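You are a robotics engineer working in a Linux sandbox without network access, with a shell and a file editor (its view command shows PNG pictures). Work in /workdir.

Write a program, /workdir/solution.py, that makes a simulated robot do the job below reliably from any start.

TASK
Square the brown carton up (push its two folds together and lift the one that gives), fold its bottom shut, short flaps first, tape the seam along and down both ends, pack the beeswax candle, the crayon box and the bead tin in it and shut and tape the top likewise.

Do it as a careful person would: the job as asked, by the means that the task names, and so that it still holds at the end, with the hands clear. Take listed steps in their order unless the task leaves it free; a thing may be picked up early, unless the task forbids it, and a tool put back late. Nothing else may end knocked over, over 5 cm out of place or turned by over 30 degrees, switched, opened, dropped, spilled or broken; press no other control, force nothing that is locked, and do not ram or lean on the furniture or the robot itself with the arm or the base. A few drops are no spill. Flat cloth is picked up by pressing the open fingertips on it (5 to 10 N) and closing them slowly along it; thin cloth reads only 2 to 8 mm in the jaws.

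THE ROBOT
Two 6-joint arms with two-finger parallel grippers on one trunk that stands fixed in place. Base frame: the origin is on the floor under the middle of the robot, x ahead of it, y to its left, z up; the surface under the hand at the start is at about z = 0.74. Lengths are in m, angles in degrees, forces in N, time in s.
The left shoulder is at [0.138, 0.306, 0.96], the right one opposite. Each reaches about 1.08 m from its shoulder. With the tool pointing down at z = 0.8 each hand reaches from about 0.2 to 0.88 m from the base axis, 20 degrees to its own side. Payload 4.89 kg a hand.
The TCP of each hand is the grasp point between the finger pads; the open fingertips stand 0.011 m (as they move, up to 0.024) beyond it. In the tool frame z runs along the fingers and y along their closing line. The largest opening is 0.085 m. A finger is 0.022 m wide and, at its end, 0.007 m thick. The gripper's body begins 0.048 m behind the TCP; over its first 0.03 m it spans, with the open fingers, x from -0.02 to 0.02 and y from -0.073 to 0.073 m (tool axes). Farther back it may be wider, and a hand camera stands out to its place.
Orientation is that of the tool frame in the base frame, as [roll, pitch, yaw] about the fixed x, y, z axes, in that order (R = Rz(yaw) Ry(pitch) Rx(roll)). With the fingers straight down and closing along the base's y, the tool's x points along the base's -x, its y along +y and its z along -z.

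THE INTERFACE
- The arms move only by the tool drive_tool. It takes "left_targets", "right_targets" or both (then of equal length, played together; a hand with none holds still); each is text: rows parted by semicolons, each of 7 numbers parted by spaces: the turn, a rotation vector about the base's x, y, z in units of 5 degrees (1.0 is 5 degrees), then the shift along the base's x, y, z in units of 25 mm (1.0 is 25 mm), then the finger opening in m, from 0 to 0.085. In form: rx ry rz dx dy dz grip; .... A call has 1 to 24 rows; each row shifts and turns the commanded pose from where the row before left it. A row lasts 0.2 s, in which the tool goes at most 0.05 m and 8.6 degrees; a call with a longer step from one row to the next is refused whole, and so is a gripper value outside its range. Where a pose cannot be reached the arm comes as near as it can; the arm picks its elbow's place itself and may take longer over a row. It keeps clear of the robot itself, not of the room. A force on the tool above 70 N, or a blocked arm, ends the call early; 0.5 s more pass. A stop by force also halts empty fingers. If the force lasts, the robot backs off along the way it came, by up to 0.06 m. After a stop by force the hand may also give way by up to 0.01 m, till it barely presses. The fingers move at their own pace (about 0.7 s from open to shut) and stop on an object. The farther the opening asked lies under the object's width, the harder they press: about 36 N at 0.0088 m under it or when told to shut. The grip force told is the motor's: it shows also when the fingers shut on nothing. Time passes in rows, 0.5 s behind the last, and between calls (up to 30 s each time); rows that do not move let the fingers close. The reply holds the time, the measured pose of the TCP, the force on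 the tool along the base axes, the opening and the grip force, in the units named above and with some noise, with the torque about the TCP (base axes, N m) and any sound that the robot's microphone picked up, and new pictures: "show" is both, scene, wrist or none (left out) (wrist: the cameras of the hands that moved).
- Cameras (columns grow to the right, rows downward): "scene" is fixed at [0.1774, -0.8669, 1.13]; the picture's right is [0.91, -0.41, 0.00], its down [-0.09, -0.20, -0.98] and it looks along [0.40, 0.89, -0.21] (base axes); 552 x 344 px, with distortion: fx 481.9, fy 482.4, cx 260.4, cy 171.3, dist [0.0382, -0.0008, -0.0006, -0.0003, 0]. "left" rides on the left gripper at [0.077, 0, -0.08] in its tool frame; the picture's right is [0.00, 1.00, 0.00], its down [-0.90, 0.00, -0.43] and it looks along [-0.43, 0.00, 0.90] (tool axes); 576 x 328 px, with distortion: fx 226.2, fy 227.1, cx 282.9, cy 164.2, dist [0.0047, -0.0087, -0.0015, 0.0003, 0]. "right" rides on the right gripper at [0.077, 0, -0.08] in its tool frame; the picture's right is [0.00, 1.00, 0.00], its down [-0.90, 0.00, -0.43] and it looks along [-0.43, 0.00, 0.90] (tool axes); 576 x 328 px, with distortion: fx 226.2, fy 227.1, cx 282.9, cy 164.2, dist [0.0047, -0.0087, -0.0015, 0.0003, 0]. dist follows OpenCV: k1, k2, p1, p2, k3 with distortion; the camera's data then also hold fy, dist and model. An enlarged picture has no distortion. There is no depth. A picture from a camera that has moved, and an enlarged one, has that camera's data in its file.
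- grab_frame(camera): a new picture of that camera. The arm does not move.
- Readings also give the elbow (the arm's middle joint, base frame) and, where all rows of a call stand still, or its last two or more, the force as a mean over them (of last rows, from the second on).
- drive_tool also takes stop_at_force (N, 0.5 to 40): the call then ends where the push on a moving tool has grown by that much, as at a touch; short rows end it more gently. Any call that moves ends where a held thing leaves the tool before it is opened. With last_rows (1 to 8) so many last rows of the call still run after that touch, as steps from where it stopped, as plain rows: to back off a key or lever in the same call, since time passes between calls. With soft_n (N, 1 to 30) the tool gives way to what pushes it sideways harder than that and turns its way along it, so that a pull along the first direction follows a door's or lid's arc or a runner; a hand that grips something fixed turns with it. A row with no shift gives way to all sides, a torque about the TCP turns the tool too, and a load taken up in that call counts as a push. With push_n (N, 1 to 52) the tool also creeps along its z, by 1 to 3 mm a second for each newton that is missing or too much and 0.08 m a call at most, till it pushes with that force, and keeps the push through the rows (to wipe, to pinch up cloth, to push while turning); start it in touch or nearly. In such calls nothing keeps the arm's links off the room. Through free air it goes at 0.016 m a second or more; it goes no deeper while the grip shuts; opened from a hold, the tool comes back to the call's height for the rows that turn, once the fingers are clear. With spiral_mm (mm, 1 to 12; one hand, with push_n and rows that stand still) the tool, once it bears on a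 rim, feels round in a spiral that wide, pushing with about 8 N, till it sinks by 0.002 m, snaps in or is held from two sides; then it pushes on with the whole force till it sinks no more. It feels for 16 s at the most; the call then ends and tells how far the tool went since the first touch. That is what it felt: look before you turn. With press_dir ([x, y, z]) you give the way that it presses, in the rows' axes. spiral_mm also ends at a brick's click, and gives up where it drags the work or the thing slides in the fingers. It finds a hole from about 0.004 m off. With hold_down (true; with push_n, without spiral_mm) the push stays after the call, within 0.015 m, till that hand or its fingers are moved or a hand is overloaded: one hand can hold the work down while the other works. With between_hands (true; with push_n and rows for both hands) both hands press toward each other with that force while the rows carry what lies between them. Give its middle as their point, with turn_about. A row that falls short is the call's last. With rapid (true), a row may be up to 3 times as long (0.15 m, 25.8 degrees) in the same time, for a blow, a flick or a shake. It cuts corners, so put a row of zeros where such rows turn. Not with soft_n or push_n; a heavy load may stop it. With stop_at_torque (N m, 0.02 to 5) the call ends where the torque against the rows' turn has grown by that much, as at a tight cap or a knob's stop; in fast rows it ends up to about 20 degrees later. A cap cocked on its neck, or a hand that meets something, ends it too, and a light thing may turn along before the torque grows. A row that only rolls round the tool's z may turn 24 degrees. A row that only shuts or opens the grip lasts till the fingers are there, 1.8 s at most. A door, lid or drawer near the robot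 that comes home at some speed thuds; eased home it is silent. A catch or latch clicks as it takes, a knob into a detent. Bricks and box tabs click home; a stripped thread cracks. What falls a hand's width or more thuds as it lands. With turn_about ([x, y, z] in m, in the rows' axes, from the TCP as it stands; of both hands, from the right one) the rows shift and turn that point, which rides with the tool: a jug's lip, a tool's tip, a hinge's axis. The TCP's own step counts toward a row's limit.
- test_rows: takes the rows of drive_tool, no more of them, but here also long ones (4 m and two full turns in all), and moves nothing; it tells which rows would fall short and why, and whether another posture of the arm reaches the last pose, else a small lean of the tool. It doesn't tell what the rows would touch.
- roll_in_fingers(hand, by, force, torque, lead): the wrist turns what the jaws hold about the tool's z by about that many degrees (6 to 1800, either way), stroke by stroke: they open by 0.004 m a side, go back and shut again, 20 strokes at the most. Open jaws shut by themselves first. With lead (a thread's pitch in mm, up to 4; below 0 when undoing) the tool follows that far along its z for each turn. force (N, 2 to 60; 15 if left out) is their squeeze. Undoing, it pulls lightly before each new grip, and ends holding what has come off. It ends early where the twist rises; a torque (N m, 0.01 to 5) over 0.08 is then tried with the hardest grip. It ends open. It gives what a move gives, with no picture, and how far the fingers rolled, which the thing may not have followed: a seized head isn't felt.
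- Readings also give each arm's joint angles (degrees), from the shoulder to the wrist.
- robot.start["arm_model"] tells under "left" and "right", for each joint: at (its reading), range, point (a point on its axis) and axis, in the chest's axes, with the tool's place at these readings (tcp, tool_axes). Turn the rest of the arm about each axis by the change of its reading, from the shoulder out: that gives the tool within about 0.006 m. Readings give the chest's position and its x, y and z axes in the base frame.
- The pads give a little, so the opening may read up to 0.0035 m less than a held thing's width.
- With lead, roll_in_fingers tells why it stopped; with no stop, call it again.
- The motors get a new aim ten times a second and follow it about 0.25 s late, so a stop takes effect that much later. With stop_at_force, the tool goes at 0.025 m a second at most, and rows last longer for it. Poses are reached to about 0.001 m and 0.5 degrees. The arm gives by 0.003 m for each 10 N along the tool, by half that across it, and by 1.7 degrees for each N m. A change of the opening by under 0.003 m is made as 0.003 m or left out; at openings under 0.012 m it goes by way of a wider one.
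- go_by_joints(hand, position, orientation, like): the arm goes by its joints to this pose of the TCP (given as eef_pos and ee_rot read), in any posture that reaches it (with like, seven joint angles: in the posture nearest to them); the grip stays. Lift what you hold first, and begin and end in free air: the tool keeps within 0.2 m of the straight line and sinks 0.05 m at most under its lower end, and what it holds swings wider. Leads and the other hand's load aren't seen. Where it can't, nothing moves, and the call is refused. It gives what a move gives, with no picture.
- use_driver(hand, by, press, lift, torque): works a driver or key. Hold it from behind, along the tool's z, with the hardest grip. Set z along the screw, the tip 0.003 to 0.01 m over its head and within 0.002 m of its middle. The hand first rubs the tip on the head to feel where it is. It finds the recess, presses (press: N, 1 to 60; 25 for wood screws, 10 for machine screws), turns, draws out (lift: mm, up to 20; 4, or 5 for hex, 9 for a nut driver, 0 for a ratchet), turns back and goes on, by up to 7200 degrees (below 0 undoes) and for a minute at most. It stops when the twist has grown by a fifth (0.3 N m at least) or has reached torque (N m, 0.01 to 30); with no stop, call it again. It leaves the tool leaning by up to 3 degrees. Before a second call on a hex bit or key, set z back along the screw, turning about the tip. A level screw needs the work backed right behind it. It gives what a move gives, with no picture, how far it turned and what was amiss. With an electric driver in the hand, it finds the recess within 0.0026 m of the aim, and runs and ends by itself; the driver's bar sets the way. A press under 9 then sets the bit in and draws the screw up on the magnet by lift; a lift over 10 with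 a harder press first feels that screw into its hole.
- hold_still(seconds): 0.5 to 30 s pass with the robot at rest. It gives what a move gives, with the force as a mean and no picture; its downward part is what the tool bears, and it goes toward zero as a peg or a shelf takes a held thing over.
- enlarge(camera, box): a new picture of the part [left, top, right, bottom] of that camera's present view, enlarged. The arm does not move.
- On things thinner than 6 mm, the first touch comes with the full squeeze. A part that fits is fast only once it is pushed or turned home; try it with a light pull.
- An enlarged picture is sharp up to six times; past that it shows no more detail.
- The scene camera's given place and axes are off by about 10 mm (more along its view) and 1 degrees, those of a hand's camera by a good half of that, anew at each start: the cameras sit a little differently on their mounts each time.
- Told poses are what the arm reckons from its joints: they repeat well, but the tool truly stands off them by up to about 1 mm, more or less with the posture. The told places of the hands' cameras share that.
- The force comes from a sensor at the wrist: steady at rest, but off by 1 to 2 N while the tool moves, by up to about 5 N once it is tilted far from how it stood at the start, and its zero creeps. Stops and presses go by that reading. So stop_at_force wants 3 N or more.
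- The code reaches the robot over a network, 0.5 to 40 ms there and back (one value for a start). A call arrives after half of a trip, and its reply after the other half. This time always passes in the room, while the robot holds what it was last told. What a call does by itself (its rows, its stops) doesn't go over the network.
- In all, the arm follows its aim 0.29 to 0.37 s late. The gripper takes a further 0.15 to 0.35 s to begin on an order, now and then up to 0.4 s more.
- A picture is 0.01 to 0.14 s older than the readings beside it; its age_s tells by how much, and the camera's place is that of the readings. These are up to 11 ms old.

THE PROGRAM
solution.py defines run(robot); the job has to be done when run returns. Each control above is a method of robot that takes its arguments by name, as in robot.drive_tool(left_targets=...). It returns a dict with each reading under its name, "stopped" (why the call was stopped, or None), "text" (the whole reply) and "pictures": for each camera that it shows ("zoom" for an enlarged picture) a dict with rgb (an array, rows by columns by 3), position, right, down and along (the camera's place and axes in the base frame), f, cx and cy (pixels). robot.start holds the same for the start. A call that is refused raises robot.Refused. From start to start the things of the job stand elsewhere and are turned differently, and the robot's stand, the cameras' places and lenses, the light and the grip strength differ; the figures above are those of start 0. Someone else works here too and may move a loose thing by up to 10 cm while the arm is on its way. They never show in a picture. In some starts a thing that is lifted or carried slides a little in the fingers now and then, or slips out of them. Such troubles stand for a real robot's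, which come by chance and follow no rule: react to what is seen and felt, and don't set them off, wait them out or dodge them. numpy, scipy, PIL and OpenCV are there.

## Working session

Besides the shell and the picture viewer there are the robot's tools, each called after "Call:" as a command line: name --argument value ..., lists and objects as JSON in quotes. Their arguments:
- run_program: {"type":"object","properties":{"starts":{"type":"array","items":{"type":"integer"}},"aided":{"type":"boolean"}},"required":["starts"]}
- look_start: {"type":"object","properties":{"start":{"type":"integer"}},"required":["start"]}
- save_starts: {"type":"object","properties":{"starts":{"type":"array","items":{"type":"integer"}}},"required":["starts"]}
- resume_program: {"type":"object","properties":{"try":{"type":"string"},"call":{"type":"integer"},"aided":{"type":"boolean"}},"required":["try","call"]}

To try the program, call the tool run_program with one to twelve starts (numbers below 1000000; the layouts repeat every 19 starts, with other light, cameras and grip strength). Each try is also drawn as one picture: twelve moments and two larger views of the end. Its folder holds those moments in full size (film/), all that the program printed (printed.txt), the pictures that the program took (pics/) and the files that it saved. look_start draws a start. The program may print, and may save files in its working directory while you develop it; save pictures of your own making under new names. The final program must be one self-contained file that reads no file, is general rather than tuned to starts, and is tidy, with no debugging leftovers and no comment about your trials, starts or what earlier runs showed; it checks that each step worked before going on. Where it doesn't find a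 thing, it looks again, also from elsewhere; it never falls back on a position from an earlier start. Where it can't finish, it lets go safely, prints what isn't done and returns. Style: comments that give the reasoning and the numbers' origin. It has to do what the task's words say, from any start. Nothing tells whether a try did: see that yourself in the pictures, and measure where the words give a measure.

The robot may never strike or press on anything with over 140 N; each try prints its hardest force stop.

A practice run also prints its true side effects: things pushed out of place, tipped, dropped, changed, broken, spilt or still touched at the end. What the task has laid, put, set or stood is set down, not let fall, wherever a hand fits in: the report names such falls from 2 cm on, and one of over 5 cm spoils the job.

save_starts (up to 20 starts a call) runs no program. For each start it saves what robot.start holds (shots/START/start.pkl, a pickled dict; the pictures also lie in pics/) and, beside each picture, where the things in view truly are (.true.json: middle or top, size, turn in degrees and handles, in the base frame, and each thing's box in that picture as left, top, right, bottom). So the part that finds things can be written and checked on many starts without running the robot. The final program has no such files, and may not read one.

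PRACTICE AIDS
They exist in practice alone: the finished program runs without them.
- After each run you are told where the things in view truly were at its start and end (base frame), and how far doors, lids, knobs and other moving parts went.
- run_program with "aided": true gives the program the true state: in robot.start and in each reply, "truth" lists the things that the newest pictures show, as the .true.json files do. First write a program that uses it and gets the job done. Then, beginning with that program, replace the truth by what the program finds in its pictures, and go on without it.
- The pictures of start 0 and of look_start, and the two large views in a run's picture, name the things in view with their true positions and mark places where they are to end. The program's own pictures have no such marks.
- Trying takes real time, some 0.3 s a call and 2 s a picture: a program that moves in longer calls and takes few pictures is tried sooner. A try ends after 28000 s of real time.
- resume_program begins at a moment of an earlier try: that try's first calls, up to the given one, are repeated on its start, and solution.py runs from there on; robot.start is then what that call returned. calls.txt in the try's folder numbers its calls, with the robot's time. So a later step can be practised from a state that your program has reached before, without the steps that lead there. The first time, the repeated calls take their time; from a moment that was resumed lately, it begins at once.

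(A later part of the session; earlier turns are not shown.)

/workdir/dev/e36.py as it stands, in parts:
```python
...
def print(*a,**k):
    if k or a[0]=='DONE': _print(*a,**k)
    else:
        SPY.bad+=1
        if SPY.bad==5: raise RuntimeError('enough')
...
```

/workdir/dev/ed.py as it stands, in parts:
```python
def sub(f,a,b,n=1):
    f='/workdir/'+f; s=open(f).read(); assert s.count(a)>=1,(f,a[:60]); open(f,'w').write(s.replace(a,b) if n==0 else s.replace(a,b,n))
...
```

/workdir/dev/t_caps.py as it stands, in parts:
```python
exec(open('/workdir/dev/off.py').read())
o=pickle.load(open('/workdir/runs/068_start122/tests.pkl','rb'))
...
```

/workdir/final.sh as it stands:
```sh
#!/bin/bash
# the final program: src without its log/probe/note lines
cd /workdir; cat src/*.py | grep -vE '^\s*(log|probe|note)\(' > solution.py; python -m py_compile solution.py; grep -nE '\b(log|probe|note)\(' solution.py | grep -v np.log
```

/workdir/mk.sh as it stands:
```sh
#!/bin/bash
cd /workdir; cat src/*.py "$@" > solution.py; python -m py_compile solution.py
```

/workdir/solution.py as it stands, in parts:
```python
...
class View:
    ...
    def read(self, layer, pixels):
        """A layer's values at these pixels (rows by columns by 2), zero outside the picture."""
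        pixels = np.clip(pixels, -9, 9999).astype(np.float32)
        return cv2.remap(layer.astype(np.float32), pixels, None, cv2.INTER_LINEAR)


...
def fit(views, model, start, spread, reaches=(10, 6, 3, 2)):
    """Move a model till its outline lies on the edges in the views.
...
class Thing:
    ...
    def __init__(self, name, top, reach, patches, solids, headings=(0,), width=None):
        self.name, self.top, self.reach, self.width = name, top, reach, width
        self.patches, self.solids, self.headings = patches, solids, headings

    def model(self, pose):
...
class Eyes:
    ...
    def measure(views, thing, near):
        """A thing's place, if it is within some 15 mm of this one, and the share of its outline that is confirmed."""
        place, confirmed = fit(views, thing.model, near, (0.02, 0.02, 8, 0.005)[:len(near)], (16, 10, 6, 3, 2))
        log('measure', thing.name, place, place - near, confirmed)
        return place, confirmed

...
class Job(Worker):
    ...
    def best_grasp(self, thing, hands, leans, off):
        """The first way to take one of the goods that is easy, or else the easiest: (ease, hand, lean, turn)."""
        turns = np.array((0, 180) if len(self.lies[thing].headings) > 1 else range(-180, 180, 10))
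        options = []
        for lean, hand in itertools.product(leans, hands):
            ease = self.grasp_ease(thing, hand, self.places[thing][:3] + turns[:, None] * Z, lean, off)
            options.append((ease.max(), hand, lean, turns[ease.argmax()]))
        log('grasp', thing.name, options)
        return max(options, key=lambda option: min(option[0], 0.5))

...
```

```bash
cd /workdir && rm -rf /tmp/src_069 && cp -r src /tmp/src_069 && cat dev/ed.py && cat dev/hook.py | head -120
```

```text
def sub(f,a,b,n=1):
    f='/workdir/'+f; s=open(f).read(); assert s.count(a)>=1,(f,a[:60]); open(f,'w').write(s.replace(a,b) if n==0 else s.replace(a,b,n))
def cut(f,a,b,new):
    f='/workdir/'+f; s=open(f).read(); i=s.index(a); j=s.index(b,i) if b else len(s); open(f,'w').write(s[:i]+new+s[j:])
A,B,C,D,E,F,G,H,I=('src/'+n+'.py' for n in 'a_geom b_arm c_vision d_things e_look f_room g_poses h_strokes i_job'.split())

# ---- development hooks
import pickle,time,traceback,zlib,base64,os
np.set_printoptions(precision=4,suppress=True,linewidth=250)
LOG=open('log.txt','w')
def say(*a): print(*a,file=LOG,flush=True)
STATE=None; FIRST=0; WHY={}
def note(scores): WHY.clear(); WHY.update({k:v[0] for k,v in scores.items() if len(v)})
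class Spy:
    def __init__(s,robot): s.r=robot; s.start=robot.start; s.Refused=robot.Refused; s.pics=[]; s.truth={}; s.n=FIRST; s.t=0; s.new={}; s.note(robot.start,'start')
    def note(s,r,name):
        t=r.get('truth')
        if 'left_eef_pos' in r: s.last={k:v for k,v in r.items() if 'eef' in k or 'ee_rot' in k}
        if t:
            if isinstance(t,dict): t=t.get('things',t)
            for k in t: s.truth[k['name']]=k; s.new[k['name']]=k
        for c,p in r.get('pictures',{}).items():
            s.pics.append(dict(p,cam=c,n=s.n,tag=name,truth={k['name']:k for k in t or []},reading=s.last))
        s.t=r.get('time_s',s.t)
        for l in r['text'].split('\n'):
            if l.startswith('heard') or 'out of reach' in l: say('   ',s.n,l[:200])
        if r.get('stopped'): say('   ',s.n,r['stopped'][:100])
    def __getattr__(s,name):
        def f(**kw):
            r=getattr(s.r,name)(**kw); s.n+=1; s.note(r,name); return r
        return f
    def state(s,job):
        d={k:v for k,v in job.__dict__.items() if k not in('arms','eyes','room','seen','views')}; d['places']={t.name:p for t,p in job.places.items()}; d['lies']={t.name:LIES[t].index(l) for t,l in job.lies.items()}; d['packed']=[t.name for t in job.packed]
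        return dict(job=d,room=job.room.__dict__ if job.room else None,loads={h:(t.name,p) for h,(t,p) in job.arms.loads.items()},cams={h:(c.error,c.gains) for h,c in job.eyes.cameras.items()},aim=job.arms.aim)
    def dump(s,job): pickle.dump(dict(s.state(job),pics=s.pics,truth=s.truth),open('survey.pkl','wb'))
def carton_truth(T):
    o=''
    for k,v in sorted(T.items()):
        if 'now' in v and 'carton' in k: o+=f"{k[13:].replace(' flap','').replace(' bottom','B').replace(' top','T').replace(' wall','W')}={v['now']:.0f} "
    c=T.get('brown carton')
    if c: o+=f"c={c['centre']} yaw={c['yaw']} tilt={c.get('tilt')}"
    return o
def fmt(x):
    if isinstance(x,dict): return {k:fmt(v) for k,v in x.items()}
    if isinstance(x,(list,tuple)): return [fmt(v) for v in x]
    if isinstance(x,np.ndarray): return np.round(x.astype(float),4).tolist()
    return round(float(x),4) if isinstance(x,(float,np.floating)) else x
def log(*a):
    say(f'[{SPY.n} t={SPY.t:.0f}]',*map(fmt,a))
    if SPY.new and a[0] in('carton','flat'): say('      true:',carton_truth(SPY.new)); SPY.new={}
    if a[0].startswith('STEP'):
        st=SPY.state(JOB)
        if st['room']: st['room']={k:v for k,v in st['room'].items()}
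        open(f'state_{SPY.n}.pkz','wb').write(zlib.compress(pickle.dumps(st)))
def tr(tag='',cams='scene'):
    SPY.new={}
    for c in cams.split(): SPY.grab_frame(camera=c)
    say(f'   [{SPY.n}] {tag} true:',carton_truth(SPY.new))
def rep(tag=''):
    a=JOB.arms; o=f'[{SPY.n} t={SPY.t:.0f}] {tag}'
    f=lambda a,n=1:','.join('%.*f'%(n,x) for x in a)
    for h in HANDS:
        p,R=a.pose(h); o+=f' |{h[0]} p={f(p,4)} e={f((p-a.aim[h][0])*1000)} a={apart(a.pose(h),a.aim[h])[1]:.1f} F={f(a.force(h))} w={a.width(h)*1000:.1f}'
    say(o)
def restore(st):
    job=Job.__new__(Job); job.arms=Arms(SPY); job.eyes=Eyes.__new__(Eyes); job.eyes.robot,job.eyes.arms,job.eyes.cameras=SPY,job.arms,{}
    for h,(e,g) in st['cams'].items():
        c=job.eyes.cameras[h]=Camera.__new__(Camera); c.error,c.gains,c.features,c.pairs=e,g,[],[]
    job.room=Room.__new__(Room); job.room.__dict__.update(st['room']); job.__dict__.update(dict(taped=[],state=None,shape=None,packed=[],lies={}),**st['job']); N={t.name:t for t in LIES}; job.lies={t:LIES[t][job.lies.get(t.name,0)] for t in LIES}; job.packed=[N[n] for n in job.packed]; job.arms.loads={h:(N[n],p) for h,(n,p) in st.get('loads',{}).items()}; job.places={t:job.places[t.name] for t in (FLAT,GUN,*GOODS)}
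    if job.gun_home is None: job.gun_home=job.places[GUN].copy()
    if not hasattr(job,'gun_rest'): job.gun_rest=job.gun_home.copy()
    for h in HANDS: job.arms.aim[h]=st['aim'][h] if 'aim' in st and apart(st['aim'][h],job.arms.pose(h))[0]<0.008 else (*job.arms.pose(h),min(0.085,round(job.arms.width(h),3)))
    return job
def run(robot):
    global SPY,JOB
    SPY=Spy(robot); JOB=restore(pickle.loads(zlib.decompress(base64.b64decode(STATE)))) if STATE else Job(SPY)
    try: main(JOB)
    except Exception: say('\n'.join(l for l in traceback.format_exc().split('\n') if 'File' in l or not l.startswith(' '))[-700:]); print(traceback.format_exc()[-200:])
    finally: SPY.dump(JOB)
def gun_truth():
    t=SPY.new.get('blue tape gun')
    if not t: return ''
    p,R=JOB.arms.pose('right'); GRIP=np.array([-0.052,-0.0175,0]); T=leaning(X,41)@R.T; c=T@(np.array(t['centre'])-p)+GRIP; h=T@(np.array(t['handles'][0])-p)+GRIP
    return 'true hold [%.4f %.4f %.1f]'%(-0.052-c[0],-(h[2]+(c[2]-h[2])*.45),41-np.degrees(np.arctan2(c[2]-h[2],.094)))
def probe(tag,hand=None):
    tr(tag,hand or 'scene'); t=SPY.new.get('blue tape gun',{}); say('      ',gun_truth(),t.get('centre'),t.get('yaw'),t.get('tilt')); rep()
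BEGIN=None; END=None
def main(job):
    steps=job.steps(); names=[n[0] for n in steps]
    for step in steps[names.index(BEGIN) if BEGIN else 0:]:
        if step[0]==END: break
        if job.room: log('STEP',step[0])
        job.do(*step)
    job.park(*HANDS); log('DONE'); print('DONE')
```

```bash
cd /workdir && cat dev/e36.py && cat dr.sh sm.sh
```

```text
# practice: the gun is let fall at random rows of its free moves
class Dropper(Spy):
    left=0; rng=None; at=None; pause=False; bad=0
    def drive_tool(s,**kw):
        call=Spy.__getattr__(s,'drive_tool')
        if s.at is None or s.pause or 'right' not in JOB.arms.loads or 'right_targets' not in kw or 'stop_at_force' in kw: return call(**kw)
        rows=[r.split() for r in kw['right_targets'].split(';')]
        for k,r in enumerate(rows):
            v=np.array(r,float); d=max(np.linalg.norm(v[3:6])*0.025,np.linalg.norm(v[:3])*5/8*0.04)
            if d>0.0085: s.at-=d
            if s.at<0: break
        else: return call(**kw)
        s.at=None; s.bad=0; rows=rows[:k+2]+[['0']*7]*3
        rows=[r[:6]+['0.06'] if i>=max(k-1,0) else r for i,r in enumerate(rows)][:24]
        r=call(right_targets='; '.join(' '.join(r) for r in rows))
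        call(right_targets='0 0 0 0 0 0 0.085; 0 0 0 0 0 0 0.085')
        r=call(right_targets='0 0 0 0 0 0 0.0')
        if r['right_gripper_width']>0.01: say('HOOKED'); 
        r['stopped']='the held thing left the tool'; SPY.new={}
        Spy.__getattr__(s,'grab_frame')(camera='scene'); t=SPY.new.get('blue tape gun',{})
        say(f'[{s.n} t=0] DROP at',np.round(r['right_eef_pos'],2),'->',t.get('centre'),t.get('yaw'),t.get('tilt'),'|',carton_truth(SPY.new)[-50:])
        return r
_probe=probe; _print=print; _back=Job.put_gun_back; _attempt=Job.attempt
def probe(tag,hand=None):
    SPY.pause=True
    if tag=='beside': _probe(tag,'left')
def print(*a,**k):
    if k or a[0]=='DONE': _print(*a,**k)
    else:
        SPY.bad+=1
        if SPY.bad==5: raise RuntimeError('enough')
def back(job,*w): SPY.pause=False; _back(job,*w)
Job.put_gun_back=back
def main(job):
    SPY.__class__=Dropper; rng=np.random.default_rng(int(abs(SPY.start['left_eef_pos'][0]*1e4)+sum(p['rgb'].sum() for p in SPY.start['pictures'].values())))
    tape=Job.tape; n={'bottom':NB,'top':NT}
    def taping(job,end):
        SPY.pause=False
        if n[end]: n[end]-=1; SPY.at=rng.uniform(0.02,SPAN); say('drop after',SPY.at)
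        try: tape(job,end)
        finally: SPY.at=None
    Job.tape=taping; steps=job.steps(); names=[s[0] for s in steps]
    for step in steps[names.index(BEGIN) if BEGIN else 0:]:
        if step[0]==END: break
        if job.room: log('STEP',step[0])
        job.do(*step)
    job.park(*HANDS); log('DONE'); print('DONE')
NB,NT,SPAN=3,3,1.6
#!/bin/bash
# drops and their recovery
for d in runs/$1_start*; do echo "== $d"; grep -E 'MISHAP|DROP|HOOK|make way|lay better|DONE|blocked|limit|Error|Failed' $d/log.txt | grep -v 'has slipped out' | sed -E 's/ t=[0-9]+//; s/; the commanded.*//; s/\|.*c=/| c=/; s/(lay better [0-9] -?[0-9]\.[0-9])[0-9]* (.).*/\1\2/; s/(\.[0-9]{2})[0-9]+/\1/g; s/0\.([0-9])/.\1/g; s/, / /g; s/ tilt=90//; s/MISHAP (tape|put) the [a-z]* /! /' | cut -c1-110 | tr '\n' ';' | sed 's/;\(\[[0-9]*\] DROP\)/\n\1/g'; echo; done
#!/bin/bash
# sm.sh run : mishaps and checks of all starts of a run
for d in runs/$1_start*; do echo "== $d"; grep -E 'MISHAP|thud|\] tape \[|\] slid|DONE|bring near|blocked|out of reach|Error' $d/log.txt | sed -e 's/; the commanded.*//; s/, approached.*//; s/0\.\([0-9]\)/.\1/g; s/, / /g' | cut -c1-${2:-130}; done
```

```bash
cd /workdir && cat > /tmp/ed1.py <<'EOF'
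import sys; sys.path.insert(0,'/workdir/dev')
from ed import *
sub(E,"""        place, confirmed = fit(views, thing.model, near, (0.02, 0.02, 8, 0.005)[:len(near)], (16, 10, 6, 3, 2))
""","""        spread = 0.02, 0.02, 0.01 if thing.is_round else 8, 0.005
        place, confirmed = fit(views, thing.model, near, spread[:len(near)], (16, 10, 6, 3, 2))
""")
sub(D,"""        self.patches, self.solids, self.headings = patches, solids, headings
""","""        self.patches, self.solids, self.headings, self.is_round = patches, solids, headings, len(headings) == 1
""")
sub(I,"turns = np.array((0, 180) if len(self.lies[thing].headings) > 1 else range(-180, 180, 10))","turns = np.arange(-180, 180, 10 if self.lies[thing].is_round else 180)")
EOF
python /tmp/ed1.py && ./final.sh; wc solution.py; awk 'length>125' solution.py | wc -l;  awk 'length>125 {print FILENAME": "FNR": "length}' src/*.py
python - <<'EOF'
import ast,re
src=open('/workdir/solution.py').read(); t=ast.parse(src)
names={}
for n in ast.walk(t):
    if isinstance(n,(ast.FunctionDef,ast.ClassDef)): names[n.name]=n.lineno
for n in t.body:
    if isinstance(n,ast.Assign):
        for x in ast.walk(n):
            if isinstance(x,ast.Name) and isinstance(x.ctx,ast.Store): names[x.id]=n.lineno
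for k,l in names.items():
    if len(re.findall(r'\b'+k+r'\b',src))<2: print('unused',k,l)
for f in ast.walk(t):
    if isinstance(f,ast.FunctionDef):
        st={x.id for x in ast.walk(f) if isinstance(x,ast.Name) and isinstance(x.ctx,ast.Store)}|{a.arg for a in f.args.args}
        ld={x.id for x in ast.walk(f) if isinstance(x,ast.Name) and isinstance(x.ctx,ast.Load)}
        for v in st-ld-{'_','self'}: print('unused local',f.name,v)
at={x.attr for x in ast.walk(t) if isinstance(x,ast.Attribute) and isinstance(x.ctx,ast.Store)}-{x.attr for x in ast.walk(t) if isinstance(x,ast.Attribute) and isinstance(x.ctx,ast.Load)}
print(at)
EOF
```

```text
 1886 12783 99976 solution.py
23
src/d_things.py: 54: 143
src/e_look.py: 73: 129
src/f_room.py: 80: 145
src/g_poses.py: 51: 138
src/h_strokes.py: 44: 129
src/h_strokes.py: 46: 130
src/h_strokes.py: 118: 132
src/i_job.py: 165: 132
src/i_job.py: 190: 128
src/i_job.py: 196: 132
src/i_job.py: 222: 129
src/i_job.py: 223: 128
src/i_job.py: 239: 132
src/i_job.py: 244: 132
src/i_job.py: 248: 129
src/i_job.py: 407: 134
src/i_job.py: 421: 126
src/i_job.py: 433: 127
src/i_job.py: 459: 126
src/i_job.py: 509: 127
src/i_job.py: 541: 134
src/i_job.py: 573: 127
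src/i_job.py: 728: 130
unused run 1873
set()
```

Call:
run_program --starts '[1001]'

```text
start 1001: the program ran to its end; ended at 762 s after 405 calls; force stops 0; side effects: none; picture: runs/070_start1001/film.png
truly, at the start (base frame, m): beeswax candle middle [1.005, 0.036, 0.765], turned -9.0 degrees; brown carton inside top [0.753, -0.064, 0.818], turned -124.0 degrees; crayon box middle [1.018, 0.123, 0.763], turned -9.0 degrees; bead tin middle [1.031, 0.21, 0.763], turned -9.0 degrees; blue tape gun middle [0.545, -0.357, 0.769], turned -46.0 degrees; brown carton right top flap middle [0.759, -0.29, 0.744], turned to -0.0 degrees (shut 90.0, open 0.0); brown carton right wall middle [0.688, -0.243, 0.744], turned to 2.0 degrees (shut 90.0, open 0.0); brown carton back top flap middle [0.781, -0.262, 0.751], turned to 0.0 degrees (shut 90.0, open 0.0); brown carton back wall middle [0.707, -0.213, 0.751], turned to 178.0 degrees (shut 90.0, open 0.0); brown carton right bottom flap middle [0.617, -0.196, 0.744], turned to -0.0 degrees (shut 90.0, open 0.0); brown carton back bottom flap middle [0.633, -0.164, 0.751], turned to 0.0 degrees (shut 90.0, open 0.0); pink t-shirt middle [0.533, -0.614, 0.772], its own corners (two of the hem, then the upper outer ends) [[0.442, -0.561, 0.742], [0.495, -0.634, 0.741], [0.533, -0.716, 0.743], [0.572, -0.521, 0.741]], the middle of its top edge [0.625, -0.658, 0.749], 23% lying open; brown carton front top flap middle [0.864, -0.138, 0.742], turned to 0.0 degrees (shut 90.0, open 0.0); brown carton left top flap middle [0.88, -0.106, 0.748], turned to 0.0 degrees (shut 90.0, open 0.0); brown carton front bottom flap middle [0.716, -0.039, 0.742], turned to 0.0 degrees (shut 90.0, open 0.0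); brown carton left wall middle [0.809, -0.059, 0.748], turned to 2.0 degrees (shut 90.0, open 0.0)
truly, at the end (base frame, m): brown carton middle [0.735, -0.031, 0.792], turned -5.0 degrees; pink t-shirt middle [0.533, -0.614, 0.772], its own corners (two of the hem, then the upper outer ends) [[0.442, -0.561, 0.742], [0.495, -0.634, 0.741], [0.533, -0.716, 0.743], [0.572, -0.521, 0.741]], the middle of its top edge [0.625, -0.658, 0.749], 23% lying open; blue tape gun middle [0.544, -0.358, 0.769], turned -47.0 degrees
truly, parts that move: brown carton right top flap turns from 90 (shut) to 0 (open) degrees: -0 at the start, -0 to 96.4 on the way, 89.8 at the end; brown carton right wall turns from 90 (shut) to 0 (open) degrees: 2 at the start, 2 to 135.1 on the way, 87.4 at the end; brown carton back top flap turns from 90 (shut) to 0 (open) degrees: 0 at the start, 0 to 89.9 on the way, 89.6 at the end; brown carton back wall turns from 90 (shut) to 0 (open) degrees: 178 at the start, 45 to 178 on the way, 92.6 at the end; brown carton right bottom flap turns from 90 (shut) to 0 (open) degrees: -0 at the start, -0 to 96.7 on the way, 89.7 at the end; brown carton back bottom flap turns from 90 (shut) to 0 (open) degrees: 0 at the start, 0 to 90 on the way, 90 at the end; brown carton front top flap turns from 90 (shut) to 0 (open) degrees: 0 at the start, -0.4 to 90.1 on the way, 90.1 at the end; brown carton left top flap turns from 90 (shut) to 0 (open) degrees: 0 at the start, 0 to 99.6 on the way, 89.8 at the end
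The carton is packed, and taped at its bottom and its top.
```

View /workdir/runs/070_start1001/film.png

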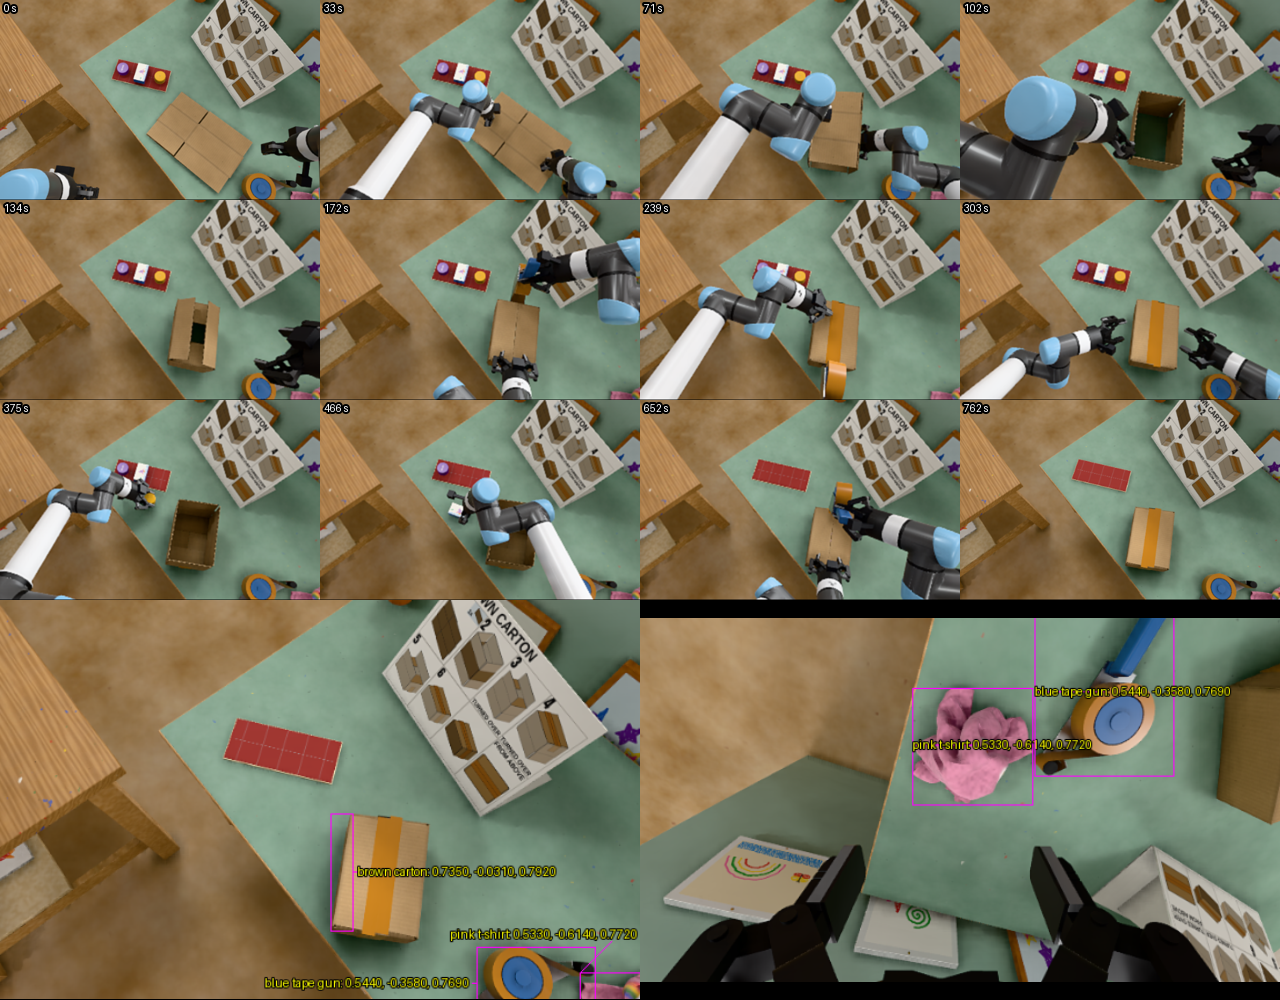

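```bash
cd /workdir && cp solution.py /workdir/dev/final_070.py && cat runs/070_start1001/printed.txt; ./mk.sh dev/hook.py dev/e36.py
```

```text
The carton is packed, and taped at its bottom and its top.
```

Call:
run_program --starts '[200]' --aided true

```text
start 200: the program ran to its end; ended at 965 s after 555 calls; force stops 0; side effects: none; picture: runs/071_start200/film.png
truly, at the start (base frame, m): brown carton middle [0.645, 0.098, 0.742], turned -90.0 degrees; beeswax candle middle [0.804, 0.301, 0.765], turned 63.0 degrees; brown carton inside top [0.6, 0.098, 0.818], turned -90.0 degrees; crayon box middle [0.726, 0.341, 0.763], turned 63.0 degrees; bead tin middle [0.647, 0.38, 0.763], turned 63.0 degrees; brown carton back wall middle [0.645, -0.052, 0.751], turned to 178.0 degrees (shut 90.0, open 0.0); brown carton right wall middle [0.646, -0.087, 0.744], turned to 2.0 degrees (shut 90.0, open 0.0); brown carton right bottom flap middle [0.561, -0.087, 0.744], turned to -0.0 degrees (shut 90.0, open 0.0); brown carton back bottom flap middle [0.557, -0.052, 0.751], turned to 0.0 degrees (shut 90.0, open 0.0); brown carton back top flap middle [0.734, -0.051, 0.751], turned to 0.0 degrees (shut 90.0, open 0.0); blue tape gun middle [0.693, -0.224, 0.769], turned -3.0 degrees; brown carton front bottom flap middle [0.556, 0.098, 0.742], turned to 0.0 degrees (shut 90.0, open 0.0); brown carton front top flap middle [0.734, 0.099, 0.742], turned to 0.0 degrees (shut 90.0, open 0.0); brown carton left wall middle [0.645, 0.133, 0.748], turned to 2.0 degrees (shut 90.0, open 0.0); brown carton left bottom flap middle [0.56, 0.133, 0.748], turned to 0.0 degrees (shut 90.0, open 0.0); brown carton left top flap middle [0.73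, 0.134, 0.748], turned to 0.0 degrees (shut 90.0, open 0.0)
truly, at the end (base frame, m): brown carton middle [0.627, 0.153, 0.792], turned 0.0 degrees
truly, parts that move: brown carton back wall turns from 90 (shut) to 0 (open) degrees: 178 at the start, 45 to 178 on the way, 90.1 at the end; brown carton right wall turns from 90 (shut) to 0 (open) degrees: 2 at the start, 2 to 135.1 on the way, 89.9 at the end; brown carton right bottom flap turns from 90 (shut) to 0 (open) degrees: -0 at the start, -0 to 99.2 on the way, 89.7 at the end; brown carton back bottom flap turns from 90 (shut) to 0 (open) degrees: 0 at the start, 0 to 90 on the way, 90 at the end; brown carton back top flap turns from 90 (shut) to 0 (open) degrees: 0 at the start, 0 to 90.3 on the way, 89.9 at the end; brown carton front bottom flap turns from 90 (shut) to 0 (open) degrees: 0 at the start, 0 to 90.1 on the way, 90 at the end; brown carton front top flap turns from 90 (shut) to 0 (open) degrees: 0 at the start, -0.6 to 90.3 on the way, 90.3 at the end; brown carton left wall turns from 90 (shut) to 0 (open) degrees: 2 at the start, 2 to 135.1 on the way, 89.9 at the end
DONE
```

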